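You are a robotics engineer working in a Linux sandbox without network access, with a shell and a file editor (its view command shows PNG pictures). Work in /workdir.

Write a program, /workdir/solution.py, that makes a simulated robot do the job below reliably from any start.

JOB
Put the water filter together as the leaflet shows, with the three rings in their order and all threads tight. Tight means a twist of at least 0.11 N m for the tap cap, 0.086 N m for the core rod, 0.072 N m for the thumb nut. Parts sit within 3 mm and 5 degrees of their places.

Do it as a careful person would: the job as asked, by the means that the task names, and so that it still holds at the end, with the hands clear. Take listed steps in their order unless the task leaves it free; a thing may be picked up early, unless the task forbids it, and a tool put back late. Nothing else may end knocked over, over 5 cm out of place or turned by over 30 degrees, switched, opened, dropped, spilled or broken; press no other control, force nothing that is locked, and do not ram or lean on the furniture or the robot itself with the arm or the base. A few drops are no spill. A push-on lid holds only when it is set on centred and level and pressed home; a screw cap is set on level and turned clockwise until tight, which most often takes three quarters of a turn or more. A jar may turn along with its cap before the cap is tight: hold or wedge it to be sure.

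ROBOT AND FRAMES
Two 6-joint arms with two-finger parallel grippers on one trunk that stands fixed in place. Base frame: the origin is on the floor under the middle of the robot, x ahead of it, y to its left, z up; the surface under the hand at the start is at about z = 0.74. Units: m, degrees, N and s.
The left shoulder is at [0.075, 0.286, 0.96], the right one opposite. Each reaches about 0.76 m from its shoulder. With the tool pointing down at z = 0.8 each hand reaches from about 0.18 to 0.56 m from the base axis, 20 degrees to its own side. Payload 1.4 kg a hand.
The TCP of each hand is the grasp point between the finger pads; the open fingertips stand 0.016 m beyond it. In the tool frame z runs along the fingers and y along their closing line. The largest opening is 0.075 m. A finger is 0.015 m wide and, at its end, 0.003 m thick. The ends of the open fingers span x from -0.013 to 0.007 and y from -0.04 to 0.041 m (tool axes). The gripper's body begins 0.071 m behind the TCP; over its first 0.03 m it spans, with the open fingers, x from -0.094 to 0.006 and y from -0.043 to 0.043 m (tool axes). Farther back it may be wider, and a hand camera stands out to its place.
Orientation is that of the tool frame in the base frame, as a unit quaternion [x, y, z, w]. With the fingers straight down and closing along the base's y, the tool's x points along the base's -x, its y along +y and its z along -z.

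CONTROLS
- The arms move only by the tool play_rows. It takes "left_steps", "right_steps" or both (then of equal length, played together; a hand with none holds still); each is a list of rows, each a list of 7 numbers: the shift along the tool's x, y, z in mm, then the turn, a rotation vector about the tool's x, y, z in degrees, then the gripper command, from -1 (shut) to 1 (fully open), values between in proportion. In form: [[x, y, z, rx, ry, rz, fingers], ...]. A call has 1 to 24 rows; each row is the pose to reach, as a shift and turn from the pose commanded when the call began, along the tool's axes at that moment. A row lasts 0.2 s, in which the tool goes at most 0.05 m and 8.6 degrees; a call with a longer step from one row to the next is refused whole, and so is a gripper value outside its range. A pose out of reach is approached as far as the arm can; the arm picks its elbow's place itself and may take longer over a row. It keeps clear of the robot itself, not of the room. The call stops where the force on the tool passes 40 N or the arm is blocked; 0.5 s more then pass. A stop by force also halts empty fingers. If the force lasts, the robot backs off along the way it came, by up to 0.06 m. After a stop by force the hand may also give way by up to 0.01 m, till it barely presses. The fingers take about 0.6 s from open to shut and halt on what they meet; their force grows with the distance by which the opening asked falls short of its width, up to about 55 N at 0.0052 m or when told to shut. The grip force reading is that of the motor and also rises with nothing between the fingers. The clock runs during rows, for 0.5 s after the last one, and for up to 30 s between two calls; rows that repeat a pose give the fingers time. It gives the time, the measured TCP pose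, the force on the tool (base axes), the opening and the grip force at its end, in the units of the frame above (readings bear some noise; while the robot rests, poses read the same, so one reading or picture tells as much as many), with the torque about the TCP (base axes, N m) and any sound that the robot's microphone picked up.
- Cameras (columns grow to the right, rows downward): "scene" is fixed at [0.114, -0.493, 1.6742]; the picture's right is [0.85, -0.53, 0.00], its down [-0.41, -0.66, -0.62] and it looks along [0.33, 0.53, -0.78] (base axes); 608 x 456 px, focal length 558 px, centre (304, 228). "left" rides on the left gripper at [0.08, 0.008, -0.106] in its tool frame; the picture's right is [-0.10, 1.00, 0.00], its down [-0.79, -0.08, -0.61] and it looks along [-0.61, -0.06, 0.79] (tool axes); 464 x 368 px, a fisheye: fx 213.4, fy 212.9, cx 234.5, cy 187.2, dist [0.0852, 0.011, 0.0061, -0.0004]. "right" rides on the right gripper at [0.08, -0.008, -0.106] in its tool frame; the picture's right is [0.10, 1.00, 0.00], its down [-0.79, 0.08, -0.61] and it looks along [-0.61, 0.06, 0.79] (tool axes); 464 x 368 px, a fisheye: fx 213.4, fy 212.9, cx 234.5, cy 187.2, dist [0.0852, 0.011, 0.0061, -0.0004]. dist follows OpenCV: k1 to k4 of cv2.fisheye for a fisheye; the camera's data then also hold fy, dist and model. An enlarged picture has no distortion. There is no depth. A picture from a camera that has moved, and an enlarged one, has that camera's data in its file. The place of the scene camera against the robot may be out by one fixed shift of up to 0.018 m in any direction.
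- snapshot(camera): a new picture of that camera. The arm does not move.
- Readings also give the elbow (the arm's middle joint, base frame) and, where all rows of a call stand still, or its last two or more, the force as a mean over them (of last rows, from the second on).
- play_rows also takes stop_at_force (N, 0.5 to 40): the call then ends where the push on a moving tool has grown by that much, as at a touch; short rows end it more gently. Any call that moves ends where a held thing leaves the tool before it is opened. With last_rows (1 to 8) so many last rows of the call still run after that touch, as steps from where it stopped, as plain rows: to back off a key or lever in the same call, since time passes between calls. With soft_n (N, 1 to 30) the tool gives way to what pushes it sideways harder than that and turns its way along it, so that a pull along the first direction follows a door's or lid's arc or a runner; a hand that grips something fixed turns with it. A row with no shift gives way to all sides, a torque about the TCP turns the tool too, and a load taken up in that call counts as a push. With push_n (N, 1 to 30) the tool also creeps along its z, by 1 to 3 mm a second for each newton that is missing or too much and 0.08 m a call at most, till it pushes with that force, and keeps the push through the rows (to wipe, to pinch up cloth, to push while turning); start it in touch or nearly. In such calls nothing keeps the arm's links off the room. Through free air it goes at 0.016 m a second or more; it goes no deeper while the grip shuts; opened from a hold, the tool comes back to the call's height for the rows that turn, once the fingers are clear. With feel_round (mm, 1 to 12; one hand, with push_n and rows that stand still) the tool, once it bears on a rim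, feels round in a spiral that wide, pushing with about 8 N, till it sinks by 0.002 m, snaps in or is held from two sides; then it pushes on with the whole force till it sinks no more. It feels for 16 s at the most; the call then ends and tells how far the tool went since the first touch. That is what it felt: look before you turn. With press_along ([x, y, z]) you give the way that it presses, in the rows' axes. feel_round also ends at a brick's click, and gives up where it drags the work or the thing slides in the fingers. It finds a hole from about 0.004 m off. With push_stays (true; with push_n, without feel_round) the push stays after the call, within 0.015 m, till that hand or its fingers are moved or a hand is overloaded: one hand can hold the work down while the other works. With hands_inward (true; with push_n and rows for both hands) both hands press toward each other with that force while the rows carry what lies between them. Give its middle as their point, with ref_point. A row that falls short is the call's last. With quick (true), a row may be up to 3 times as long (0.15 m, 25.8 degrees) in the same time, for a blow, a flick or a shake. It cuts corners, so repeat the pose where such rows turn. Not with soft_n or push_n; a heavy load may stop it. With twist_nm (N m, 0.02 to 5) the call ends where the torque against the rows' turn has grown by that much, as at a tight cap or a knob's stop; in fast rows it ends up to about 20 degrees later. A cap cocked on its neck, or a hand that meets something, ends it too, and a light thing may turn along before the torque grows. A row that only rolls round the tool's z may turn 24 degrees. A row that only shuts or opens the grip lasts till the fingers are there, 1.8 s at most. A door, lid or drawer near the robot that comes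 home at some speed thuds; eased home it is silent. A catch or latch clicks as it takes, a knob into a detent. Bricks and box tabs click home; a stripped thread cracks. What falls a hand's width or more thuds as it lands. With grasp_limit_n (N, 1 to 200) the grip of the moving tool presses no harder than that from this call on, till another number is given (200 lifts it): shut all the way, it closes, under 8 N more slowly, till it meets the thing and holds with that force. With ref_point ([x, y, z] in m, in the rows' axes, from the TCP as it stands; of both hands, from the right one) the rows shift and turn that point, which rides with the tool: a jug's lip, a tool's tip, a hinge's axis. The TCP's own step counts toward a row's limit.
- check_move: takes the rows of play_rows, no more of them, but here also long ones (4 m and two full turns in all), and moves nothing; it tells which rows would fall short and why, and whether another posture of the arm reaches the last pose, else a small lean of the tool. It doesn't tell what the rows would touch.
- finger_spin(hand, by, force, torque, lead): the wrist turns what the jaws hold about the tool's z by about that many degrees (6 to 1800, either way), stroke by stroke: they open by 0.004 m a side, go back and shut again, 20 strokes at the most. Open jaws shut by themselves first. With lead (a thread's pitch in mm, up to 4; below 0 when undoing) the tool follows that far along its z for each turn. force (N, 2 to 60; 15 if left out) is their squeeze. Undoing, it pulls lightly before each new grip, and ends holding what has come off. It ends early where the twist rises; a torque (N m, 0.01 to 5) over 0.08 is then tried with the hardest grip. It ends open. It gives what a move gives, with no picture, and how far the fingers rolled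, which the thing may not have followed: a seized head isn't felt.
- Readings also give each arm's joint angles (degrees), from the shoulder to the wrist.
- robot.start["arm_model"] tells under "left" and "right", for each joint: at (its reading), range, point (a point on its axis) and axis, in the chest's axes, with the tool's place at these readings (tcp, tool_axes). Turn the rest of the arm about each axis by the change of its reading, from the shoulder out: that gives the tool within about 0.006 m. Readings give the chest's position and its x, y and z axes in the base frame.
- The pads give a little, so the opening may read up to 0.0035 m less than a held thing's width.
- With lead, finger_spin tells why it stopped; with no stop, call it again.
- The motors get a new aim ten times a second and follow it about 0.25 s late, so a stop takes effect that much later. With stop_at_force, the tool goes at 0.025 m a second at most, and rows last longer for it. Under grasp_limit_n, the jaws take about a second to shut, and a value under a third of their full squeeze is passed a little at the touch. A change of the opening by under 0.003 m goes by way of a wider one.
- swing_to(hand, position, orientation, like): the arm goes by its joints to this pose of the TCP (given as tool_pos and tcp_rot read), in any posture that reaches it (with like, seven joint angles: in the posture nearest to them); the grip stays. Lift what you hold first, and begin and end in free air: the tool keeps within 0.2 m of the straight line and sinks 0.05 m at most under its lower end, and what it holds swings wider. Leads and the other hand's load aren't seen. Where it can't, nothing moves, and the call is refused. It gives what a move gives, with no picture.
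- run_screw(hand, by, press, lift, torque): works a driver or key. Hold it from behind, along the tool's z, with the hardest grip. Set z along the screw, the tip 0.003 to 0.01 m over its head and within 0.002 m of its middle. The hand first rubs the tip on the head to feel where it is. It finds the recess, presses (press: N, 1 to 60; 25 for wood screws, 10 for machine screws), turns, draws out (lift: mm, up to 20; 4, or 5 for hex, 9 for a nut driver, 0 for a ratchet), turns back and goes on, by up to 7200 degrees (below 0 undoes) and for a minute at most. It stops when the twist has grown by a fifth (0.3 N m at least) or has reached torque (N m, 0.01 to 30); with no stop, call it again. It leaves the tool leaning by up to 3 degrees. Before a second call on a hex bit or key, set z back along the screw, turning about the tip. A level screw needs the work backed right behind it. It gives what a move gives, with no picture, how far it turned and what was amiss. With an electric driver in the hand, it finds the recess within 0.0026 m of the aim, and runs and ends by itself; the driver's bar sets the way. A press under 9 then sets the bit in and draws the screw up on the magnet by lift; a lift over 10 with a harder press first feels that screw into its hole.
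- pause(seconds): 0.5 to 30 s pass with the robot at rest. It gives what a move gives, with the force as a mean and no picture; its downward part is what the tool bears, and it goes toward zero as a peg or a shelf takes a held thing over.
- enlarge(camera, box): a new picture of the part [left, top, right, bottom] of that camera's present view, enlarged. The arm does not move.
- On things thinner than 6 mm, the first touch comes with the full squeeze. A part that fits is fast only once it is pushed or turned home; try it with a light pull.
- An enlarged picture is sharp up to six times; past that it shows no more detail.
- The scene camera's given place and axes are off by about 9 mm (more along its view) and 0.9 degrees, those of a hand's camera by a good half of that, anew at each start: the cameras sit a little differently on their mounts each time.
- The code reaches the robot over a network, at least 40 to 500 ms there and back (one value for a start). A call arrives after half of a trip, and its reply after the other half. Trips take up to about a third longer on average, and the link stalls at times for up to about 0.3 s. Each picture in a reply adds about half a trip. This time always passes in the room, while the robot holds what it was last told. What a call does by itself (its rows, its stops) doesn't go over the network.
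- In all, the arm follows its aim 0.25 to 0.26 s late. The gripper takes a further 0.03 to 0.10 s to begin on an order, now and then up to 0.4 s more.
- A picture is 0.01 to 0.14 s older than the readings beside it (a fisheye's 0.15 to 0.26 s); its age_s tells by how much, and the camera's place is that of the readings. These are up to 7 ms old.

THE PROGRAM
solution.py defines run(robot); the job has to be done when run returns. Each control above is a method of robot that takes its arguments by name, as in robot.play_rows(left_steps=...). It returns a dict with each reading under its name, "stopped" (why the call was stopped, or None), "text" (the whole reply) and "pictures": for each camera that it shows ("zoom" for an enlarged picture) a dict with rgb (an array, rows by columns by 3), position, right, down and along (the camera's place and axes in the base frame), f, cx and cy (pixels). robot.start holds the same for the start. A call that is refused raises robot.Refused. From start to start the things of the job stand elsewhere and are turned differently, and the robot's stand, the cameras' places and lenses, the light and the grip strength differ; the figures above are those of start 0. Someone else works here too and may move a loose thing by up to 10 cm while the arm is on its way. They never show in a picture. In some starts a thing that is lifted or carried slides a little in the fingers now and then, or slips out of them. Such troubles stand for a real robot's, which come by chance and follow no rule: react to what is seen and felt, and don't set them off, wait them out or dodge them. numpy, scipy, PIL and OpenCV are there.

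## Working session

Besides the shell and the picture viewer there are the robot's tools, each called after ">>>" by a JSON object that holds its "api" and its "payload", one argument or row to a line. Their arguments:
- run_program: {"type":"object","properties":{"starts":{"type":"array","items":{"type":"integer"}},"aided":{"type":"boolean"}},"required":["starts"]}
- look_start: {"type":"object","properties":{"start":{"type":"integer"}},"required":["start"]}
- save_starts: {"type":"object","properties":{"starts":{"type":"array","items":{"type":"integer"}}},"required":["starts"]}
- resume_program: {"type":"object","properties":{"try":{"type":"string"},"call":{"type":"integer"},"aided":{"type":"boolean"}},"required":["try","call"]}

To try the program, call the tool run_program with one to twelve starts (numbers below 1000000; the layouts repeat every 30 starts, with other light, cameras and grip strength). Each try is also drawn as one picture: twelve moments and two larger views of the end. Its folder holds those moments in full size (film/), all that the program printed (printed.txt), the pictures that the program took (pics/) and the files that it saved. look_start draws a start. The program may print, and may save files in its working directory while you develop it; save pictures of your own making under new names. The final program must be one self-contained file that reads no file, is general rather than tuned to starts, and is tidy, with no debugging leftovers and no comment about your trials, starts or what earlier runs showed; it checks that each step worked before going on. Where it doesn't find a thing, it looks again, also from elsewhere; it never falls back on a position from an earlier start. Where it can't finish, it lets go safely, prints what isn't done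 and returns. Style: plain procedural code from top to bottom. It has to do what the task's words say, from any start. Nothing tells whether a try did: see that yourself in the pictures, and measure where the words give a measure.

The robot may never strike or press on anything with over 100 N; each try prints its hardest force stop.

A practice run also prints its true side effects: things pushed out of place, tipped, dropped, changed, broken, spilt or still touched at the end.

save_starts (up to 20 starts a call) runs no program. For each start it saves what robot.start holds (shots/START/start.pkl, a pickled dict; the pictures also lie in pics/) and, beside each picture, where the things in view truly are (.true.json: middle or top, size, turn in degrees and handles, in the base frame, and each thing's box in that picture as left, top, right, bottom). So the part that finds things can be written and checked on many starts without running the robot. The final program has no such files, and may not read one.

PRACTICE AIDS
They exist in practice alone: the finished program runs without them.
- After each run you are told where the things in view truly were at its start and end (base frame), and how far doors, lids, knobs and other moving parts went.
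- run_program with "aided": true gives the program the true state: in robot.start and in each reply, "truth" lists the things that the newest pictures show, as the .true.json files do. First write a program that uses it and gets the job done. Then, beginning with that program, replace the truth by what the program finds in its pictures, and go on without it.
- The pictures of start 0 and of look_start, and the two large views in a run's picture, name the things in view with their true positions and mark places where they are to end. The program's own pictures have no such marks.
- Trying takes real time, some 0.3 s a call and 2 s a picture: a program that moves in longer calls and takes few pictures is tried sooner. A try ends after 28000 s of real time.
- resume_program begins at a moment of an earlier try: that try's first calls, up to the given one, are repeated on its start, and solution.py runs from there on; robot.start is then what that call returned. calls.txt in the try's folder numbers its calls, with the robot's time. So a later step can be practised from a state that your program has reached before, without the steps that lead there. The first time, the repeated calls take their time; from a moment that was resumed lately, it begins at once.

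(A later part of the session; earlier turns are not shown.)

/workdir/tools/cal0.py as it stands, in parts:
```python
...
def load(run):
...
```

```bash
cd /workdir && cat prog/30_vision.py prog/40_find.py
```

```text
# ---------------------------------------------------------------- pictures and models

def as_view(picture):
    axes = Rotation.from_matrix(np.array([picture["right"], picture["down"], picture["along"]]).T).as_matrix()
    return {"rgb": np.ascontiguousarray(picture["rgb"]), "pose": pose(axes, 1000 * np.array(picture["position"])),
            "f": np.array([picture["f"], picture.get("fy", picture["f"])]),
            "c": np.array([picture["cx"], picture["cy"]]) - 0.5,
            "dist": picture["dist"] if picture.get("model") == "fisheye" else None,
            "mask": np.zeros(picture["rgb"].shape[:2], np.uint8)}


def project(view, points):
    v = (points - view["pose"][:3, 3]) @ view["pose"][:3, :3]
    if view["dist"] is None:
        return v[..., :2] / np.maximum(v[..., 2:], 1) * view["f"] + view["c"]
    side = np.hypot(v[..., 0], v[..., 1]) + 1e-9
    angle = np.arctan2(side, v[..., 2])
    bent = np.where(angle < 1.5, angle * np.polyval([*view["dist"][::-1], 1], angle ** 2), 3)
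    return v[..., :2] * (bent / side)[..., None] * view["f"] + view["c"]


def sample(image, uv):
    flat = np.asarray(uv, np.float32).reshape(len(uv), -1, 2)
    out = cv2.remap(image, flat, None, cv2.INTER_LINEAR, borderMode=cv2.BORDER_REPLICATE)
    return out.reshape(uv.shape[:-1] + image.shape[2:])


def shown(view, uv):
    """Which pixels lie in the picture and are not behind the hand."""
    inside = np.all((uv > 3) & (uv < np.array(view["mask"].shape[::-1]) - 4), axis=-1)
    return inside & (sample(view["mask"], uv) == 0)


def model_of(name):
    """A model is a list of round pieces with their offsets, or else an array of edge points and their tangents."""
    return [(name, 0 * X)] + PIECES.get(name, [])


def corners(model, count=8):
    around = about(Z, np.arange(count) * 360 / count)[:, :3, 0]
    return np.vstack([at + r * around + z * Z for name, at in model for r, z in SECTION[name]])


def extent(model):
    """Middle and radius of a ball around the model."""
    points = model[0] if isinstance(model, np.ndarray) else corners(model)
    middle = (points.min(0) + points.max(0)) / 2
    return middle, np.linalg.norm(points - middle, axis=1).max()


def hidden(model, points, eye):
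    """Which points the model's opaque pieces hide from the eye, all in the model's frame."""
    out = np.zeros(len(points), bool)
    rays = unit(eye - points)
    for name, at in model:
        s = np.array(SECTION[name], float)
        off = np.cross(points - at - s[:, 1].max() / 2 * Z, rays)
        near = ~out & (np.linalg.norm(off, axis=1) < np.hypot(s[:, 0].max(), s[:, 1].max() / 2))
        if name in CLEAR or not near.any():
            continue
        r0, z0, dr, dz = s[:-1, 0], s[:-1, 1], np.diff(s[:, 0]), np.diff(s[:, 1])
        x, d, flat = points[near] - at, rays[near], dz == 0
        xx, xd, dd = ((a[:, :2] * b[:, :2]).sum(1)[:, None] for a, b in ((x, x), (x, d), (d, d)))
        with np.errstate(all="ignore"):
            t = (z0[flat] - x[:, 2:]) / d[:, 2:]
            along = (np.sqrt(xx + 2 * t * xd + t * t * dd) - r0[flat]) / dr[flat]
            hit = ((t > 0.15) & (along > 0) & (along < 1)).any(1)
            k = dr[~flat] / dz[~flat]
            r = r0[~flat] + k * (x[:, 2:] - z0[~flat])
            a, b, c = dd - (k * d[:, 2:]) ** 2, xd - r * k * d[:, 2:], xx - r * r
            root = np.sqrt(b * b - a * c)
            for t in ((-b - root) / a, (-b + root) / a):
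                along = (x[:, 2:] + t * d[:, 2:] - z0[~flat]) / dz[~flat]
                hit |= ((t > 0.15) & (along >= 0) & (along <= 1)).any(1)
        out[near] = hit
    return out


def covered(view, points, covers):
    """Which points lie behind other things, given as (model, pose)."""
    out = np.zeros(len(points), bool)
    for model, T in covers:
        out |= hidden(model, apply(inverse(T), points), apply(inverse(T), place(view["pose"])))
    return out


def outline(model, eye, angle):
    """Points and tangents of the edges that the eye sees, that many radians apart."""
    if isinstance(model, np.ndarray):
        return model
    points, tangents = [], []
    for name, at in model:
        s, e = SECTION[name], eye - at
        step = angle * np.linalg.norm(e - s[-2][1] * Z)
        for r, z in dict.fromkeys(s):
            if r > 0:
                a = np.linspace(0, 2 * np.pi, max(8, int(2 * np.pi * r / step)), endpoint=False)
                points.append(np.c_[r * np.cos(a), r * np.sin(a), 0 * a + z] + at)
                tangents.append(np.c_[-np.sin(a), np.cos(a), 0 * a])
        for (r0, z0), (r1, z1) in zip(s, s[1:]):
            graze = (r0 + (r1 - r0) * (e[2] - z0) / max(z1 - z0, 1e-6)) / (np.hypot(e[0], e[1]) + 1e-9)
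            for side in (-1, 1) if z1 - z0 > step and abs(graze) < 1 else ():
                a = np.arctan2(e[1], e[0]) + side * np.arccos(graze)
                low, high = (np.array([r * np.cos(a), r * np.sin(a), z]) for r, z in ((r0, z0), (r1, z1)))
                n = max(1, int(np.linalg.norm(np.cross(high - low, unit(e - low))) / step))
                points.append(np.linspace(low, high, 2 * n + 1)[1::2] + at)
                tangents.append(np.tile(unit(high - low), (n, 1)))
    points, tangents = np.vstack(points), np.vstack(tangents)
    seen = ~hidden(model, points, eye)
    return points[seen], tangents[seen]


def model_edges(view, model, T, covers=(), spacing=5.0):
    """The model's visible edge points, with their pixels and their normals in the picture."""
    points, tangents = outline(model, apply(inverse(T), place(view["pose"])), spacing / view["f"][0])
    uv = project(view, apply(T, points))
    normals = unit(project(view, apply(T, points + 0.05 * tangents)) - uv)[:, ::-1] * [1, -1]
    keep = shown(view, uv) & ~covered(view, apply(T, points), covers) if len(uv) else []
    return points[keep], uv[keep], normals[keep]


def edges_near(view, uv, normals, reach):
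    """Offsets and strengths of the picture's edges along each normal."""
    if "soft" not in view:
        view["soft"] = cv2.GaussianBlur(view["rgb"].astype(np.float32), (0, 0), 0.8)
    offsets = np.arange(-reach - 2, reach + 3.0)
    line = uv[:, None] + offsets[:, None] * normals[:, None]
    side = (normals[:, ::-1] * [1, -1])[:, None]
    colour = sum(sample(view["soft"], line + k * side) for k in (-1.5, 0, 1.5)) / 3
    slope = np.linalg.norm(colour[:, 2:] - colour[:, :-2], axis=2) / 2
    a, b, c = slope[:, :-2], slope[:, 1:-1], slope[:, 2:]
    peak = (b > a) & (b >= c) & (b > 1.5) & (b > 0.3 * cv2.dilate(slope, np.ones((1, 9)))[:, 1:-1])
    where = offsets[2:-2] + np.where(peak, 0.5 * (a - c) / np.minimum(a - 2 * b + c, -1e-6), 0)
    return where, np.where(peak, b * b / (b * b + 36), 0)


def fit(views, model, T, loose, widths=(5, 3, 2, 1.2, 0.8), covers=()):
    """The pose at which the model's edges lie on those of the pictures, the share that do, and its covariance.

    loose tells how well the pose was known: in mm, in degrees of lean and in degrees about the model's axis."""
    start, axis = T, np.outer(T[:3, 2], T[:3, 2])
    known = np.eye(6) / loose[0] ** 2
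    known[3:, 3:] = (np.eye(3) - axis) / loose[1] ** 2 + axis / loose[2] ** 2
    for width in widths:
        found = []
        for view in views:
            points, uv, normals = model_edges(view, model, T, covers, 6 if view["dist"] is None else 2.5)
            if len(points) > 5:
                found.append((view, points, uv, normals, *edges_near(view, uv, normals, int(3 * width + 2))))
        if not found:
            return T, 0.0, inverse(known)
        for _ in range(3):
            H, b, hits = known.copy(), known @ np.r_[place(start) - place(T), turn_of(start @ inverse(T))], []
            for view, points, uv, normals, where, strength in found:
                world = apply(T, points)
                along = (project(view, world + 0.01 * np.eye(4, 3)[:, None]) * normals).sum(2)
                slope = 100 * (along[:3] - along[3]).T
                J = np.c_[slope, np.radians(np.cross(world - place(T), slope))]
                miss = where - (along[3] - (uv * normals).sum(1))[:, None]
                like = strength * np.exp(-0.5 * (miss / width) ** 2)
                total = like.sum(1)
                weight = total / (total + 0.25) / (width + 0.5) ** 2
                H += J.T @ (J * weight[:, None])
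                b += J.T @ (weight * (like * miss).sum(1) / (total + 1e-9))
                hits.append(like.max(1))
            step = np.linalg.solve(H, b)
            T = pose((turn(step[3:]) @ T)[:3, :3], place(T) + step[:3])
    return T, np.concatenate(hits).mean(), inverse(H)


def edge_field(rgb, valid):
    """Edge strength and direction as two images, such that edges along a given line give a positive sum."""
    soft = cv2.GaussianBlur(rgb.astype(np.float32), (0, 0), 0.8)
    gx, gy = (cv2.Sobel(soft, cv2.CV_32F, a, 1 - a) / 8 for a in (1, 0))
    xx, yy, xy = (np.einsum("ijk,ijk->ij", a, b) for a, b in ((gx, gx), (gy, gy), (gx, gy)))
    gain = valid / (xx + yy + 30 + 0.5 * cv2.dilate(xx + yy, np.ones((3, 3))))
    return [cv2.GaussianBlur((g * gain).astype(np.float32), (0, 0), 1.0) for g in (xx - yy, 2 * xy)]


def edge_match(field, uv, normals):
    """For each pixel, how well edges at these offsets from it and with these normals agree with the field."""
    half, score = int(np.abs(uv).max()) + 1, 0
    for image, share in zip(field, (normals[:, 0] ** 2 - normals[:, 1] ** 2, 2 * normals[:, 0] * normals[:, 1])):
        stamp = np.zeros((2 * half + 1, 2 * half + 1), np.float32)
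        np.add.at(stamp, tuple(np.rint(uv + half).astype(int).T[::-1]), share / len(uv))
        score = score + cv2.filter2D(image, -1, stamp, borderType=cv2.BORDER_CONSTANT)
    return score


def search(view, model, T, reach, depths=(0,), covers=()):
    """The pose, within reach across the line of sight, at which the model's outline matches best."""
    middle, radius = extent(model)
    eye, half = place(view["pose"]), 1.15 * radius + reach
    sight = apply(T, middle) - eye
    far, size = np.linalg.norm(sight), int(min(300, 90 * half / radius))
    across = unit(np.cross(view["pose"][:3, 1], sight))
    f, c = size / 2 / half * far, size // 2
    aimed = {"pose": pose(np.c_[across, np.cross(sight / far, across), sight / far], eye), "f": np.array([f, f]),
             "c": c, "dist": None, "mask": np.zeros((size, size), np.uint8)}
    u, v = np.meshgrid((np.arange(size) - c) / f, (np.arange(size) - c) / f)
    uv = project(view, apply(aimed["pose"], far * np.dstack([u, v, np.ones_like(u)])))
    smooth = cv2.GaussianBlur(view["rgb"], (0, 0), max(0.3, 0.4 * view["f"][0] / f))
    field, best = edge_field(sample(smooth, uv), shown(view, uv)), (0, T)
    for depth in depths:
        moved = shift(depth * sight / far) @ T
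        _, uv, normals = model_edges(aimed, model, moved, covers, 1.5)
        if len(uv):
            score = edge_match(field, uv - c, normals) * (np.hypot(u, v) * far <= reach)
            k = score.argmax()
            if score.flat[k] > best[0]:
                best = score.flat[k], shift(aimed["pose"][:3, :2] @ [u.flat[k], v.flat[k]] * (far + depth)) @ moved
    return best[1]


# ---------------------------------------------------------------- finding things

def likeness(rgb, ranges):
    hsv = cv2.cvtColor(rgb.astype(np.float32) / 255, cv2.COLOR_RGB2HSV)
    out = 1
    for k, ((low, high), soft) in enumerate(zip(ranges, (5, 0.1, 0.12))):
        off = np.abs((hsv[..., k] - (low + high) / 2 + 180) % 360 - 180) - (high - low) / 2
        out = out * np.clip(1 - off / soft, 0, 1)
    return out


def colour_share(view, name, T, covers=()):
    """How much of the part's visible surface has its colour, and how many square pixels of it are in view."""
    s, around = np.array(SECTION[name], float), about(Z, np.arange(0, 360, 15))[:, :3, 0]
    points, areas = [], []
    for (r0, z0), (r1, z1) in zip(s, s[1:]):
        for r, z in np.linspace((r0, z0), (r1, z1), 7)[1::2]:
            points.append(r * around + z * Z)
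            areas.append(((z1 - z0) * around - (r1 - r0) * Z) * r * np.radians(15) / 3)
    points, eye = np.vstack(points), apply(inverse(T), place(view["pose"]))
    size = (np.vstack(areas) * unit(eye - points)).sum(1) * view["f"][0] ** 2 / ((eye - points) ** 2).sum(1)
    uv = project(view, apply(T, points))
    size = np.maximum(size, 0) * shown(view, uv) * ~covered(view, apply(T, points), [(model_of(name), T), *covers])
    like = likeness(sample(view["rgb"], uv[None]), COLOUR[PART[name]["colour"]])[0]
    return like @ size / (size.sum() + 1e-9), size.sum()


def table_grid(cell):
    x, y = np.meshgrid(*(np.arange(low, high, cell, np.float32) for low, high in FIELD.T))
    return np.dstack([x, y, 0 * x + TABLE + 2])


def spots(views, name, count):
    """The places on the table where the part's rims and colour show best in all the pictures together."""
    rims = PART[name]["rims"]
    cell = max(2.0, rims[0][0] ** 0.5 / 2)
    grid, total, seen = table_grid(cell), 0, 0
    around = about(Z, np.arange(0, 360, 3))[:, :2, 0]
    for view in views:
        scores, valid = [], True
        for r, z in rims:
            uv = project(view, grid + z * Z)
            rgb, valid = sample(view["rgb"], uv), valid & shown(view, uv)
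            tint = likeness(rgb, COLOUR[PART[name]["colour"]]) if z < 100 else 1
            away = np.hypot(*np.mgrid[-int(r / cell):int(r / cell) + 1, -int(r / cell):int(r / cell) + 1]) * cell
            band = ((away < r - 1) & (away > r - 7)).astype(np.float32)
            tint = cv2.filter2D((tint * valid).astype(np.float32), -1, band / band.sum())
            scores.append(np.maximum(edge_match(edge_field(rgb, valid), around * r / cell, around) * tint, 0))
        weight = valid * (400 / np.linalg.norm(grid - place(view["pose"]), axis=2)) ** 2
        total, seen = total + weight * np.prod(scores, 0) ** (1 / len(rims)), seen + weight
    score, found = total / (seen + 0.5), []
    for _ in range(count):
        best = grid.reshape(-1, 3)[score.argmax()]
        found.append(shift(best))
        score[np.linalg.norm(grid - best, axis=2) < rims[0][0] + 10] = 0
    return found


def tap_way(views, T):
    """The tank's pose, turned so that its tap lies where the pictures show it."""
    angles, score = np.arange(0, 360, 2), 0
    points, tangents = outline([("tap", TAP)], TAP + 1000 * Z, 0.003)
    for view in views:
        poses = shift(place(T)) @ about(Z, angles)
        uv, ahead = (project(view, np.array([apply(P, p) for P in poses])) for p in (points, points + tangents))
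        t = unit(ahead - uv)
        straight, slanted = (sample(f, uv) for f in edge_field(view["rgb"], view["mask"] == 0))
        edges = straight * (t[..., 1] ** 2 - t[..., 0] ** 2) - 2 * slanted * t[..., 0] * t[..., 1]
        pipe = project(view, np.array([apply(P, np.linspace(75 * X, TAP, 8) + 55 * Z) for P in poses]))
        white = likeness(sample(view["rgb"], pipe), COLOUR["white"]).mean(1)
        score = score + (edges * shown(view, uv)).mean(1) * white
    return shift(place(T)) @ about(Z, angles[np.argmax(score)])


def candidates(views, name, loose, count=4):
    """Poses at which the part may stand, the likeliest first, each with how well it fits."""
    found = []
    for T in spots(views, name, count):
        T, score, _ = fit(views, model_of(name), tap_way(views, T) if name == "tank" else T, loose, (1.5, 1, 0.7))
        share, size = np.array([colour_share(view, name, T) for view in views]).T
        found.append((score * (share @ size) / (size.sum() + 5), T))
    return sorted(found, key=lambda c: -c[0])


def note_sighting(view, name, T, cov):
    """Keep a sighting of a part that stands on the table, for the calibration."""
    thing = things.setdefault(name, {"pose": T, "state": "loose"})
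    if thing.get("mark") is None:
        thing["mark"] = len(job["marks"])
        job["marks"].append(np.r_[place(T)[:2], TABLE if name == "tank" else TABLE + 2])
        job["levels"].append((job["marks"][-1][2], 0.3 if name == "tank" else 2.0))
    sight = place(T) - place(view["pose"])
    cov = cov[:5, :5] + np.diag([2e-6 * sight @ sight] * 3 + [0.2] * 2)
    cov[:3, :3] += 5e-5 * np.outer(sight, sight)
    job["sightings"].append({"hand": view["hand"], "q": view["q"], "mark": thing["mark"],
                             "seen": inverse(view["pose"]) @ T, "weight": inverse(np.linalg.cholesky(cov))})


def calibrate(scales=(4, 3)):
    """Find the arms' errors and the parts' places that agree best with all sightings; stray ones count little."""
    usual = np.r_[0, 0, 0, 0, -1, np.zeros(10)]
    spread = np.r_[12, 6, 5, 0.4, 0.6, 0.2, 0.5, 0.8, 0.8, 2, 2, 3, 0.4, 0.4, 0.3]
    levels = np.array(job["levels"])
    x = np.r_[arms["left"]["error"], arms["right"]["error"], np.ravel(job["marks"])]
    known = np.r_[spread, spread, np.c_[np.full((len(levels), 2), 300), levels[:, 1]].ravel()] ** -2.0
    prior = np.r_[usual, usual, np.c_[np.array(job["marks"])[:, :2], levels[:, 0]].ravel()]
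    for scale in scales:
        H, b = np.diag(known), known * (prior - x)
        for first, hand in zip((0, 15), HANDS):
            own = [s for s in job["sightings"] if s["hand"] == hand]
            if not own:
                continue
            q, mark, seen, weight = (np.array([s[key] for s in own]) for key in ("q", "mark", "seen", "weight"))
            T = camera_at(hand, q, (x[first:first + 15] + 1e-3 * np.eye(16, 15))[:, None]) @ seen
            columns = 30 + 3 * mark[:, None] + np.arange(3)
            miss = np.einsum("nij,knj->nik", weight, np.dstack([place(T) - x[columns], turn_to_upright(T)]))
            J = np.zeros((len(own), 5, len(x)))
            J[..., first:first + 15] = 1e3 * (miss[..., :15] - miss[..., 15:])
            np.put_along_axis(J, columns[:, None].repeat(5, 1), -weight[..., :3], 2)
            trust = (1 + (miss[..., 15] ** 2).sum(1) / scale ** 2)[:, None] ** -0.5
            J = (J * trust[..., None]).reshape(-1, len(x))
            H, b = H + J.T @ J, b - J.T @ (miss[..., 15] * trust).ravel()
        x = x + np.linalg.solve(H, b)
    arms["left"]["error"], arms["right"]["error"], job["marks"] = x[:15], x[15:30], list(x[30:].reshape(-1, 3))
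    for thing in things.values():
        if thing.get("mark") is not None:
            thing["pose"] = shift(job["marks"][thing["mark"]]) @ about(Z, heading(thing["pose"][:3, 0]))


def turn_to_upright(T):
    """How far the pose leans, as turns about x and y."""
    return np.degrees(np.cross(Z, T[..., :3, 2])[..., :2])


def forget_sightings():
    job.update(sightings=[], marks=[], levels=[])
    things.clear()


def others(*names):
    """Models and poses of all things but these and those in a hand."""
    return [(model_of(name), thing["pose"]) for name, thing in things.items()
            if name not in names and thing["state"] != "held"]


def note_all(views):
    """Sight every loose part in each picture, and calibrate the arms by that."""
    for view in views:
        for name, thing in things.items():
            if thing["state"] == "loose" and lean(thing["pose"]) < 10:
                T, score, cov = fit([view], model_of(name), thing["pose"], (15, 5, 3), (2, 1.2, 0.7), others(name))
                share, size = colour_share(view, name, T, others(name))
                if score * share > 0.25 and size > 25:
                    note_sighting(view, name, T, cov)
    calibrate((10, 5, 3))
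    for view in views:
        view["pose"] = camera_at(view["hand"], view["q"])


def assign(views, names):
    """Give each of these parts its best place in the pictures, and no place to two parts."""
    found = [(score, name, T) for name in names for score, T in candidates(views, name, (2, 0.3, 3))]
    for score, name, T in sorted(found, key=lambda c: -c[0]):
        taken = any(np.linalg.norm((place(T) - place(thing["pose"]))[:2]) < radius(name) + radius(other) - 5
                    for other, thing in things.items() if thing["state"] != "held")
        log("   candidate", name, round(score, 2), place(T), "taken" * taken, "had" * (name in things)) if score > 0.2 and not taken else 0  #DEV
        if name not in things and score > 0.2 and not taken:
            things[name] = {"pose": shift(place(T)) @ about(Z, heading(T[:3, 0])), "state": "loose"}


def radius(name):
    return max(r for r, _ in SECTION[name])


def map_table(views):
    """Calibrate the arms roughly by the most striking parts, then find all parts and calibrate by them."""
    forget_sightings()
    for name in ("deck", "gasket", "red ring", "yellow ring", "black ring", "plate", "cap", "sleeve", "lid", "tank"):
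        found = [(view, *candidates([view], name, (15, 3, 3), 3)[0]) for view in views]
        found = [(view, T) for view, score, T in found if score > 0.3]
        for view, T in found:
            if sum(np.linalg.norm(place(T) - place(other)) < 70 for _, other in found) > len(found) / 2:
                note_sighting(view, name, *fit([view], model_of(name), T, (15, 5, 3), (0.7,))[::2])
    if len(things) < 4:
        raise RuntimeError("the parts are not in sight")
    calibrate((100, 50, 25, 12, 6, 4, 3))
    for view in views:
        view["pose"] = camera_at(view["hand"], view["q"])
    forget_sightings()
    assign(views, PART)
    note_all(views)


def map_ground(views):
    """For each cell of the table, how far it is from where bare table ends; below zero on a tray or the like."""
    grid, votes, seen = table_grid(4), 0, 0
    for view in views:
        uv = project(view, grid)
        blocked = np.zeros_like(view["mask"])
        for model, T in others():
            fill_hull(blocked, project(view, apply(T, corners(model, 16))))
        weight = shown(view, uv) & (sample(cv2.dilate(blocked, np.ones((5, 5))), uv) == 0)
        weight = weight * (400 / np.linalg.norm(grid - place(view["pose"]), axis=2)) ** 2
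        votes, seen = votes + weight * likeness(sample(view["rgb"], uv), COLOUR["wood"]), seen + weight
    votes, seen = (a + 1e-3 * cv2.GaussianBlur(a, (0, 0), 8) for a in (votes, seen))
    bare = cv2.medianBlur((votes > 0.5 * seen).astype(np.uint8), 5)
    job["ground"] = 4 * (cv2.distanceTransform(bare, cv2.DIST_L2, 5) - cv2.distanceTransform(1 - bare, cv2.DIST_L2, 5))


def ground(points):
    return sample(job["ground"], (points[..., :2] - FIELD[0]) / 4)


def fill_hull(image, uv):
    cv2.fillConvexPoly(image, cv2.convexHull(np.clip(uv, -3000, 3000).astype(np.int32)), 1)


def hand_mask(view, gap):
    """The pixels that the hand's own fingers and body cover."""
    mask, own = np.zeros_like(view["mask"]), dict(view, pose=arms[view["hand"]]["mount"])
    root, knee, end, front, back, far = FINGER
    pads = [[knee, knee * [1, 0, 1], end, front, back, far], [root, root * [1, 0, 1], knee, knee * [1, 0, 1], far, [-94, 0, -62]]]
    solids = [(np.array(pad) + gap / 2 * Y) * [1, side, 1] for pad in pads for side in (-1, 1)]
    solids.append(np.array([[x, y, z] for x in (-94, 8) for y in (-48, 48) for z in (-70, -170)]))
    for solid in solids:
        fill_hull(mask, project(own, (solid[:, None] + solid).reshape(-1, 3) / 2))
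    return cv2.dilate(mask, np.ones((3, 3)), iterations=int(view["f"][0] / 130) + 1)
```

```bash
cd /workdir && cat prog/50_motion.py prog/60_survey.py prog/90_dev.py tools/build.py tools/dev.py exp/survey.py
```

```text
# ---------------------------------------------------------------- keeping clear

def hand_balls(gap):
    """Balls (x, y, z, radius) in the tool frame that fill the fingers, the gripper's body and its camera."""
    balls = []
    for z in (14, 8, 1, -8, -18, -30, -43, -58):
        r, back = np.interp(-z, [-16, 17, 60], [1.5, 4, 13]), np.interp(-z, [-16, 33, 60], [-6, -47, -88])
        for x in np.linspace(7 - r, back + r, int((7 - back) / (2 * r + 3)) + 1):
            balls += [(x, side * (gap / 2 + r), z, r) for side in (-1, 1)]
    balls += [(x, y, -86, 18) for x in (-10, -44, -78) for y in (-28, 0, 28)]
    balls += [(-44, 0, -120, 36), (-44, 0, -175, 68), (20, 0, -114, 9), (40, 0, -114, 9), (60, 0, -114, 9)]
    return np.array(balls + [(88, 0, -116, 20)])


def part_balls(name, T):
    """Small balls over the outside of a part."""
    model = model_of(name)
    points = corners(model, 16)
    walls = [points * [1, 1, 0] + z * Z for z in np.arange(15, points[:, 2].max(), 15)]
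    outer = np.hypot(points[:, 0], points[:, 1]) > radius(name) - 0.1
    points = np.unique(np.vstack([points] + [wall[outer] for wall in walls]).round(), axis=0)
    return np.c_[apply(T, points), np.ones(len(points))]


def gap_to(model, T, centres, radii):
    """For each ball, its distance from the model, taken as filled down to its underside; 40 at the most."""
    out = np.full(centres.shape[:-1], 40.0)
    radii = np.broadcast_to(radii, out.shape)
    middle, size = extent(model)
    near = np.linalg.norm(centres - apply(T, middle), axis=-1) - radii < size + 40
    points = apply(inverse(T), centres[near])
    for name, at in model:
        s, p = np.array(SECTION[name], float), points - at
        r, z = np.hypot(p[:, :1], p[:, 1:2]), p[:, 2:]
        side = np.abs(r - (s[1:, 0] + s[:-1, 0]) / 2) - np.abs(np.diff(s[:, 0])) / 2
        above = np.maximum(z - np.maximum(s[1:, 1], s[:-1, 1]), -z)
        out[near] = np.minimum(out[near], np.hypot(np.maximum(side, 0), np.maximum(above, 0)).min(1) - radii[near])
    return out


def clearance(hand, q, gap, obstacles, load=None):
    """For each set of joint angles, how far the hand, the forearm and the load stay from everything."""
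    balls = hand_balls(gap) if load is None else np.vstack([hand_balls(gap), part_balls(*load)])
    error = arms[hand]["error"]
    elbow, wrist, tool = (arm_base(hand, error) @ T for T in links(q + error[6:12]))
    centres = balls[:, :3] @ np.swapaxes(tool[..., :3, :3], -1, -2) + place(tool)[..., None, :]
    centres = np.concatenate([centres, np.linspace(place(elbow), place(wrist), 5, axis=-2)], -2)
    radii = np.r_[balls[:, 3], [40] * 5]
    least = np.where(radii > 5, centres[..., 2] - radii - TABLE - 8, 40)
    trunk = apply(inverse(arm_base(hand, error)), centres) + place(arms[hand]["base"])
    least = np.minimum(least, np.linalg.norm(np.maximum(trunk[..., ::2] - PLATFORM, 0), axis=-1) - radii)
    other = HANDS[hand == "left"]
    least = np.minimum(least, np.linalg.norm(centres - apply(tool_at(other), -100 * Z), axis=-1) - radii - 130)
    for model, T in obstacles:
        least = np.minimum(least, gap_to(model, T, centres, radii))
    return least.min(-1)


# ---------------------------------------------------------------- moving

def note_joints(hand, T):
    arm = arms[hand]
    arm["q"] = solve_arm(inverse(arm["base"]) @ T)
    arm["links"] = np.clip(arm.get("links", arm["q"]), arm["q"] - PLAY, arm["q"] + PLAY)


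def read_pose(reply, hand):
    return pose(Rotation.from_quat(reply[hand + "_tcp_rot"]).as_matrix(), 1000 * np.array(reply[hand + "_tool_pos"]))


def note_reply(reply):
    job["reply"] = {k: v for k, v in reply.items() if k != "pictures"}
    for hand in HANDS:
        note_joints(hand, read_pose(reply, hand))
        arms[hand]["gap"] = 1000 * reply[hand + "_finger_gap"]


def play(hand, aims, gaps=None, **options):
    """Send joint aims and finger openings as rows; False if the robot stopped short."""
    arm = arms[hand]
    gaps = np.broadcast_to(arm["opening"] if gaps is None else gaps, len(aims))
    for first in range(0, len(aims), 24):
        chunk, openings = np.array(aims[first:first + 24]), gaps[first:first + 24]
        steps = inverse(links(arm["aim"])[2]) @ links(chunk)[2]
        rows = np.c_[place(steps), turn_of(steps), np.clip(2 * openings / WIDE_OPEN - 1, -1, 1)]
        reply = job["robot"].play_rows(**{hand + "_steps": rows.tolist()}, **options)
        note_reply(reply)
        arm["aim"], arm["opening"] = chunk[-1], openings[-1]
        for aim in chunk:
            arm["trail"] = np.clip(arm["trail"], aim - LAG, aim + LAG)
        if reply["stopped"] or "out of reach" in reply["text"]:
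            arm.update(aim=arm["q"], trail=arm["q"], adrift=True)
            return False
    return True


def wait(hand, rows, gap=None, **options):
    return play(hand, [arms[hand]["aim"]] * rows, gap, **options)


def paced(way, mm, degrees, ease=0):
    """Joint angles along the way, so far apart at the most, the first and last few of them closer."""
    fine = np.vstack([np.linspace(a, b, 30) for a, b in zip(way, way[1:])])
    T = links(fine)[2]
    steps = inverse(T[:-1]) @ T[1:]
    size = np.maximum(np.linalg.norm(place(steps), axis=1) / mm, np.linalg.norm(turn_of(steps), axis=1) / degrees)
    gone = np.r_[0, np.cumsum(np.maximum(size, np.abs(np.diff(fine, axis=0)).max(1) / 1.5 / degrees) + 1e-9)]
    speed = np.convolve(np.ones(int(gone[-1]) + 1), np.ones(ease + 1))
    return np.array([np.interp(np.cumsum(speed) / speed.sum() * gone[-1], gone, joint) for joint in fine.T]).T


def find_way(hand, goal, gap):
    """Joint angles to go through, so that the hand and its load pass over everything."""
    arm, obstacles = arms[hand], others()
    start = arm["q"]
    ends = clearance(hand, np.array([start, goal]), gap, obstacles, arm["load"])
    ways = [[start, goal]]
    for level in TABLE + np.arange(100, 440, 55):
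        up, over = (raised(hand, q, level) for q in (start, goal))
        ways += [[start, up, goal], [start, over, goal], [start, up, over, goal]]
    best = (-np.inf, None)
    for way in ways:
        q = paced(way, 12, 5)
        tips = place(tool_at(hand, np.vstack([start, q])))
        near_ends = [end - 2 + 0.15 * np.linalg.norm(tips[1:] - tips[k], axis=1) for end, k in zip(ends, (0, -1))]
        spare = (clearance(hand, q, gap, obstacles, arm["load"]) - np.minimum(np.minimum(*near_ends), 28)).min()
        if spare >= 0:
            return way[1:]
        best = max(best, (spare, way), key=lambda pair: pair[0])
    log("   tight way", best[0], ends)  #DEV
    if best[0] < -12:
        raise RuntimeError("the hand has no clear way")
    return best[1][1:]


def raised(hand, q, level):
    """Joint angles with the tool lifted to that level, and drawn in or leant as far as the reach demands."""
    T = tool_at(hand, q)
    inward = unit((place(arms[hand]["base"]) - place(T)) * [1, 1, 0])
    options = joints_for(hand, shift(max(level - T[2, 3], 0) * Z + np.outer(np.arange(0, 300, 15), inward)) @ T)
    return np.clip(options[np.argmax(options[:, 2] > min(q[2], 40) - 1)], LOWEST + 1, HIGHEST - 1)


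def travel(hand, T, gap=None):
    """Go to a tool pose through free air."""
    arm = arms[hand]
    gap = arm["opening"] if gap is None else gap
    goal = np.clip(joints_for(hand, T), LOWEST, HIGHEST)
    way = [arm["aim"]] + find_way(hand, goal, max(gap, arm["gap"]))
    aims = paced(way, *((45, 10) if arm["load"] else (65, 15)), ease=2)
    if not play(hand, [*aims, goal], gap, quick=True):
        raise RuntimeError("the hand was stopped on its way")
    if arm.pop("adrift", False):
        aim = arm["base"] @ links(goal)[2]
        note_reply(job["robot"].swing_to(hand=hand, position=(place(aim) / 1000).tolist(),
                                         orientation=Rotation.from_matrix(aim[:3, :3]).as_quat().tolist()))


def between(start, end, mm=5.0, degrees=4.0):
    """Poses in even steps from start to end, with the fingertips on a straight line."""
    start, end = start @ shift(TIP), end @ shift(TIP)
    move, spin = place(end) - place(start), turn_of(inverse(start) @ end)
    count = int(max(np.linalg.norm(move) / mm, np.linalg.norm(spin) / degrees)) + 1
    share = np.arange(1, count + 1)[:, None] / count
    return shift(share * move) @ start @ turn(share * spin) @ shift(-TIP)


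def aims_for(hand, poses, press=0.0):
    """Aims that lead the soft joints through these poses, pressing down with so many newtons."""
    arm = arms[hand]
    path = joints_for(hand, np.array(poses))
    lead = [np.zeros(6)]
    for step in np.diff([arm["links"], *path], axis=0):
        lead.append(np.clip(lead[-1] + step / 0.07, -1, 1))
    heights = (tool_at(hand, path[:, None] + np.eye(7, 6)) @ shift(TIP))[..., 2, 3]
    push = np.reshape(press, (-1, 1)) * (heights[:, 6:] - heights[:, :6]) / STIFFNESS
    return np.clip(path + arm["droop"] + (LAG + PLAY) * np.array(lead[1:]) + push, LOWEST - 1, HIGHEST + 1)


def slide(hand, poses, gaps=None, press=0.0, **options):
    if not play(hand, aims_for(hand, poses, press), gaps, **options):
        raise RuntimeError("the hand was stopped")


def creep(hand, goal, tolerance, tries=4, mm=8.0):
    """Bring the tool to a pose near by, in free air, until the readings show it there."""
    arm = arms[hand]
    for _ in range(tries):
        arm["droop"] = arm["trail"] - arm["q"]
        miss = apply(tool_at(hand), TIP) - apply(goal, TIP)
        log("     creep", miss)  #DEV
        if np.linalg.norm(miss * [1, 1, 0.6]) < tolerance:
            return
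        slide(hand, between(tool_at(hand), goal, mm))
    arm["droop"] = arm["trail"] - arm["q"]
    log("     creep end", apply(tool_at(hand), TIP) - apply(goal, TIP))  #DEV


# ---------------------------------------------------------------- looking

def look(hand, points=None, box=None):
    """A picture from this hand at rest: the whole, or enlarged around these points or to this box."""
    arm = arms[hand]
    size = np.array(arm["lens"]["mask"].shape[::-1])
    if points is not None:
        uv = np.clip(project(dict(arm["lens"], pose=camera_at(hand)), points), 0, size)
        half = np.clip(np.ptp(uv, axis=0).max() / 2, 35, 130)
        middle = np.clip((uv.min(0) + uv.max(0)) / 2, half, size - half)
        box = np.r_[middle - half, middle + half]
    for _ in range(3):
        if box is None:
            view = as_view(job["robot"].snapshot(camera=hand)["pictures"][hand])
        else:
            view = as_view(job["robot"].enlarge(camera=hand, box=[int(edge) for edge in box])["pictures"]["zoom"])
        before = tool_at(hand, arm["q"])
        note_joints(hand, view["pose"] @ inverse(arm["given mount"]))
        if np.linalg.norm(place(tool_at(hand, arm["q"])) - place(before)) < 0.8:
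            break
        log("     still moving", place(tool_at(hand, arm["q"])) - place(before))  #DEV
    view.update(hand=hand, q=arm["links"], pose=camera_at(hand))
    view["mask"] = hand_mask(view, arm["gap"])
    return view


def around(name, T, margin):
    """Points that enclose a part with some room to spare."""
    points = corners(model_of(name))
    return apply(T, points + margin * unit(points - points.mean(0)))


def find_fingers(hand):
    """Find where the camera truly sits on the hand, from a picture of the open fingers."""
    arm = arms[hand]
    points, tangents = [], []
    for side in (-1, 1):
        line = (FINGER + arm["gap"] / 2 * Y) * [1, side, 1]
        for a, b, count in zip(line[1:], line[2:], (20, 2, 8, 30)):
            points.append(np.linspace(a, b, count + 2)[1:-1])
            tangents.append(np.tile(unit(b - a), (count, 1)))
    model = np.array([np.vstack(points), np.vstack(tangents)])
    view = look(hand, apply(tool_at(hand), model[0] * [1, 1.3, 1]))
    view.update(pose=arm["given mount"], mask=0 * view["mask"])
    T = search(view, model, np.eye(4), 16, np.arange(-28, 29, 4))
    T, score, _ = fit([view], model, T, (10, 0.01, 0.01), (3, 2, 1.5))
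    log("  fingers", hand, place(T), round(score, 2))  #DEV
    if score > 0.5:
        arm["mount"] = inverse(T) @ arm["given mount"]
    return score > 0.5


def stance(hand, x, y, z, yaw, pitch):
    """A tool pose for the right hand, or its mirror image for the left; pitch leans the fingers outward."""
    side = 1 if hand == "right" else -1
    return shift([x, side * y, TABLE + z]) @ about(Z, side * yaw) @ about(Y, 180 - pitch)


def rest(hand):
    """Take this hand out of the other one's way."""
    T = stance(hand, *VIEWPOINTS[-1])
    if np.linalg.norm(place(tool_at(hand)) - place(T)) > 40:
        travel(hand, T)


def set_up(robot):
    job.clear()
    job.update(robot=robot, fitted=[])
    forget_sightings()
    chest = pose(np.array(robot.start["chest axes"]).T, 1000 * np.array(robot.start["chest position"]))
    for hand, side in zip(HANDS, (1, -1)):
        lens = as_view(robot.start["pictures"][hand])
        mount = inverse(read_pose(robot.start, hand)) @ lens["pose"]
        arms[hand] = {"base": chest @ shift([60, 300 * side, 0]), "error": np.zeros(15), "lens": lens,
                      "given mount": mount, "mount": mount, "opening": WIDE_OPEN, "load": None, "droop": 0}
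    note_reply(robot.start)
    for arm in arms.values():
        arm.update(aim=arm["q"], trail=arm["q"])


def survey():
    """Look over the table with both hands."""
    views = []
    first, second = sorted(HANDS, key=lambda hand: abs(tool_at(hand)[1, 3]))
    rest(second)
    for hand in (first, second):
        found = False
        for viewpoint in VIEWPOINTS:
            travel(hand, stance(hand, *viewpoint), WIDE_OPEN)
            found = found or find_fingers(hand)
            views += [look(hand), look(hand, box=(132, 20, 332, 220))]
        if not found:
            raise RuntimeError("a hand camera does not show its fingers")
    for view in views:
        view["pose"] = camera_at(view["hand"], view["q"])
        view["mask"] = hand_mask(view, WIDE_OPEN)
    keep("survey", views)  #DEV
    map_table(views)
    map_ground(views)


import pickle, sys, time, traceback, base64, zlib
np.set_printoptions(precision=1, suppress=True, linewidth=200)
NM={'tap plunger':'plunger','tap cap':'cap','thumb nut':'nut','core rod':'rod','mineral ring':'red ring','sand ring':'yellow ring','carbon ring':'black ring','gasket':'gasket','end plate':'plate','ceramic sleeve':'sleeve','filter deck':'deck','filter lid':'lid','upper tank':'upper tank','lower tank':'tank'}
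DEV={'n':0,'truth':{},'f':None,'t':0,'k':0}
def true_pose(t):
    p=np.array(t['centre'])*1000;p[2]=t['foot_top_z'][0]*1000
    if t['name']=='lower tank':return shift(p)@about(Z,t['yaw']-90)@shift(-23*X)
    return shift(p)
def truly(n):
    t=DEV['truth'].get(n)
    if not t:return ''
    k=DEV['truth']['tank']
    return f"TRUE {n} {place(true_pose(t))} in tank {place(inverse(true_pose(k))@true_pose(t))} yaw {t['yaw']} tilt {t['tilt']} tankyaw {k['yaw']}"
def log(*a):
    print(f"[{DEV['n']} {DEV['t']:.0f}]",*[round(float(x),2) if isinstance(x,(float,np.floating)) else x for x in a],file=DEV['f'],flush=True)
def state():
    return dict(job={k:v for k,v in job.items() if k!='robot'},arms={h:dict(a,lens=dict(a['lens'],rgb=None)) for h,a in arms.items()},things=things,truth=DEV['truth'],n=DEV['n'])
def keep(tag,views=(),**more):
    pickle.dump(dict(state(),views=[dict({k:x for k,x in v.items() if k not in('soft',)},rgb=cv2.imencode('.png',v['rgb'])[1],mask=cv2.imencode('.png',v['mask'])[1]) for v in views],**more),open(f"k{DEV['n']:04d}_{tag.replace(' ','_')}.pkl",'wb'))
class Spy:
    def __init__(s,r):s.r=r;s.start=r.start;s.Refused=r.Refused;s.see(r.start)
    def see(s,r):
        for t in r.get('truth',[]):
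            if t['name'] in NM:DEV['truth'][NM[t['name']]]=t
        DEV['t']=r.get('time',DEV['t'])
    def __getattr__(s,name):
        def f(**kw):
            r=getattr(s.r,name)(**kw);DEV['n']+=1;s.see(r)
            ex=[l for l in r['text'].split('\n') if not l.startswith(('left_','right_','time','chest','taken','left joints','right joints')) and 'times; it' not in l]
            if (ex or r['stopped']) and name!='check_move':log('  ##',name,r['stopped'],ex)
            return r
        return f
def run(robot):
    DEV['f']=open('out.txt','w');t0=time.time();robot=Spy(robot)
    try:
        if STATE:
            st=pickle.loads(zlib.decompress(base64.b64decode(STATE)));job.update(st['job'],robot=robot);arms.update(st['arms']);things.update(st['things']);DEV['n']=st['n'];DEV['truth']={**st['truth'],**DEV['truth']}
        experiment(robot)
    except Exception:
        log(traceback.format_exc());keep('crash')
    log('real',time.time()-t0,'cpu',time.process_time())
# build.py EXP.py [state.pkl] -> dev solution.py ; build.py final -> clean solution.py
import sys,glob,pickle,zlib,base64
src=''.join(open(f).read() for f in sorted(glob.glob('/workdir/prog/[0-8]*.py')))
if sys.argv[1]=='final':
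    src=''.join(l for l in src.splitlines(True) if not l.rstrip().endswith('#DEV'))
else:
    st=''
    if len(sys.argv)>2:
        d=pickle.load(open(sys.argv[2],'rb'));d.pop('views',None);st=base64.b64encode(zlib.compress(pickle.dumps(d))).decode();print('resume at call',d['n'])
    src=src.replace('def run(robot):','def run_job(robot):')+open('/workdir/prog/90_dev.py').read()+f'STATE={st!r}\n'+open(sys.argv[1]).read()
compile(src,'s','exec');open('/workdir/solution.py','w').write(src);print(len(src.splitlines()),'lines')
# offline helpers: loads prog/*.py into one namespace
import os
os.environ['OMP_NUM_THREADS']=os.environ['OPENBLAS_NUM_THREADS']='1'
import glob,pickle,json,sys,time
from PIL import Image
for f in sorted(glob.glob('/workdir/prog/[0-8]*.py')):exec(compile(open(f).read(),f,'exec'))
np.set_printoptions(precision=2,suppress=True,linewidth=200)
def log(*a):print(*a)
def show(*a,**k):pass
NM={'tap plunger':'plunger','tap cap':'cap','thumb nut':'nut','core rod':'rod','mineral ring':'red ring','sand ring':'yellow ring','carbon ring':'black ring','gasket':'gasket','end plate':'plate','ceramic sleeve':'sleeve','filter deck':'deck','filter lid':'lid','upper tank':'upper tank','lower tank':'tank'}
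def true_pose(t):
    p=np.array(t['centre'])*1000;p[2]=t['foot_top_z'][0]*1000
    if t['name']=='lower tank':return shift(p)@about(Z,t['yaw']-90)@shift(-23*X)
    return shift(p)
def mont(ims,cols,fn='/workdir/tmp/m.png'):
    h=max(i.shape[0] for i in ims);w=max(i.shape[1] for i in ims);M=np.zeros((h*((len(ims)+cols-1)//cols),w*cols,3),np.uint8)
    for k,i in enumerate(ims):M[k//cols*h:k//cols*h+i.shape[0],k%cols*w:k%cols*w+i.shape[1]]=i
    Image.fromarray(M).save(fn)
def overlay(view,items,sc=1):
    im=cv2.resize(view['rgb'],None,fx=sc,fy=sc,interpolation=cv2.INTER_CUBIC)
    for m,T in items:
        for u in model_edges(view,m,T,spacing=6/sc)[1]:cv2.circle(im,tuple(np.rint(((u+.5)*sc-.5)*16).astype(int)),12,(0,255,0),-1,cv2.LINE_AA,4)
    return im
def load_old(run):
    L=pickle.load(open(run+'/log.pkl','rb'));fs=[f for f in sorted(glob.glob(run+'/pics/*.png')) if '/000_' not in f]
    T={};out=[];k=0
    for l in L:
        for x in l[2].get('truth',[]):
            if x['name'] in NM:T.setdefault(NM[x['name']],true_pose(x))
        if 'left_tool_pos' in l[2]:last=l[2]
        if l[3]:
            pic=dict(list(l[3].values())[0]);pic['rgb']=np.array(Image.open(fs[k]).convert('RGB'));v=as_view(pic);v.update(tag=l[5],cam=l[1]['camera'],file=fs[k],read=last);out.append(v);k+=1
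    return out,T
def restore(fn):
    d=pickle.load(open(sorted(glob.glob(fn))[-1],'rb'))
    for a,k in((job,'job'),(arms,'arms'),(things,'things')):a.clear();a.update(d[k])
    for v in d['views']:
        v['rgb']=cv2.imdecode(v['rgb'],-1);v['mask']=cv2.imdecode(v['mask'],-1)
    return d
def experiment(robot):
    set_up(robot);survey();keep('mapped')
    for h in HANDS:log(h,arms[h]['error'])
    for n in PART:log(n,place(things[n]['pose'])-place(true_pose(DEV['truth'][n])) if n in things else 'MISSING')
    h='right'
    for z in (900,890,880,870,860,850):
        T=inverse(arms[h]['base']@links(arms[h]['aim'])[2])@shift([140,-100,z+16])@about(Z,60)@about(Y,180)
        log(z,robot.check_move(right_steps=[np.r_[place(T),turn_of(T),1].tolist()])['text'][:60])
```

View /workdir/start0/pics/000_scene.png

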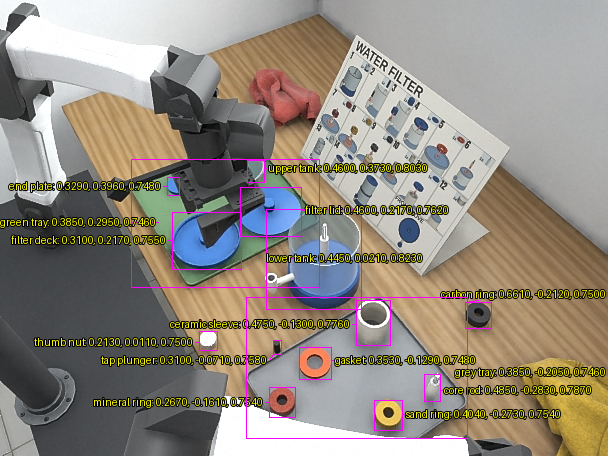

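```bash
cd /workdir && ls tmp pics runs/008_start1 && cat tools/t_map.py tools/leaf.py && python - <<'E'
import json
for t in json.load(open('shots/0/pics/000_scene.true.json')) if True else []:
    print(t)
E
```

```text
pics:

runs/008_start1:
calls.txt
film
film.png
k0034_mapped.pkl
k0034_survey.pkl
out.txt
pics
printed.txt
solution.py

tmp:
a.py
a.txt
b.txt
cams.pkl
cams12.pkl
cams2.pkl
leaf.png
m.png
m2.png
mounts.pkl
t.py
from dev import *
MM=pickle.load(open('tmp/mounts.pkl','rb'));SS=(2,3,6,12,14,19);ims=[]
for s in map(int,sys.argv[2:]):
    V,TT=load_old(f'runs/006_start{s}');views=[]
    for k,h in enumerate(HANDS):
        own=[v for v in V if v['tag']=='pose' and v['cam']==h];own=[own[i] for i in(0,2,4,6)]
        for v in own:
            r=v['read'];T=pose(Rotation.from_quat(r[h+'_tcp_rot']).as_matrix(),1000*np.array(r[h+'_tool_pos']))
            arms[h]=dict(base=shift([60,300-600*k,960]),error=np.r_[0,0,0,0,-1,np.zeros(10)],mount=shift(MM[SS.index(s)*2+k,:3])@inverse(T)@v['pose'])
            v.update(hand=h,q=solve_arm(inverse(arms[h]['base'])@T));v['pose']=camera_at(h,v['q']);v['mask']=hand_mask(v,75);views.append(v)
    t=time.time();L=[];import dev;dev.log=lambda *a:L.append(a);map_table(views);map_ground(views);print('\n',s,round(time.time()-t),len(job['sightings']))
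    off=np.median([place(things[n]['pose'])-place(TT[n]) for n in things],0)
    for n in PART:
        if n not in things:print('MISSING',n);continue
        print(f' {n}',np.round(place(things[n]['pose'])-place(TT[n])-off).astype(int),np.array([a[2] for a in L if a[1]==n]),round(heading(things[n]['pose'][:3,0])-heading(TT[n][:3,0]),1) if n=='tank' else '',end=';')
    g=job['ground'];ims.append(cv2.resize(np.dstack([(g>0)*150+np.clip(abs(g),0,100)]*3).astype(np.uint8),None,fx=1,fy=1))
    v=views[4];im=overlay(v,others());im[v['mask']>0,0]=120;ims.append(im)
mont(ims,4,sys.argv[1])
import cv2, json, numpy as np
# stitch zooms to a 6x canvas
S=6
can=np.zeros((456*S,608*S,3),np.uint8)
for i in [1,2,3,4,5,6,7,8,9]:
    im=cv2.imread(f'runs/002_start0/pics/{i:03d}_zoom.png'); j=json.load(open(f'runs/002_start0/pics/{i:03d}_zoom.json'))
    s=558.3*S/j['f']
    M=np.array([[s,0,304*S-j['cx']*s],[0,s,228*S-j['cy']*s]])
    w=cv2.warpAffine(im,M,(608*S,456*S),flags=cv2.INTER_CUBIC); m=cv2.warpAffine(np.ones(im.shape[:2],np.uint8)*255,M,(608*S,456*S))
    m=cv2.erode(m,np.ones((5,5)))
    can[m==255]=w[m==255]
src=np.float32([[357,35],[510,150],[424,276],[292,170]])*S
dst=np.float32([[0,0],[1600,0],[1600,1300],[0,1300]])
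cv2.imwrite('tmp/leaf.png',cv2.warpPerspective(can,cv2.getPerspectiveTransform(src,dst),(1600,1300),flags=cv2.INTER_CUBIC))
time_s
things
```

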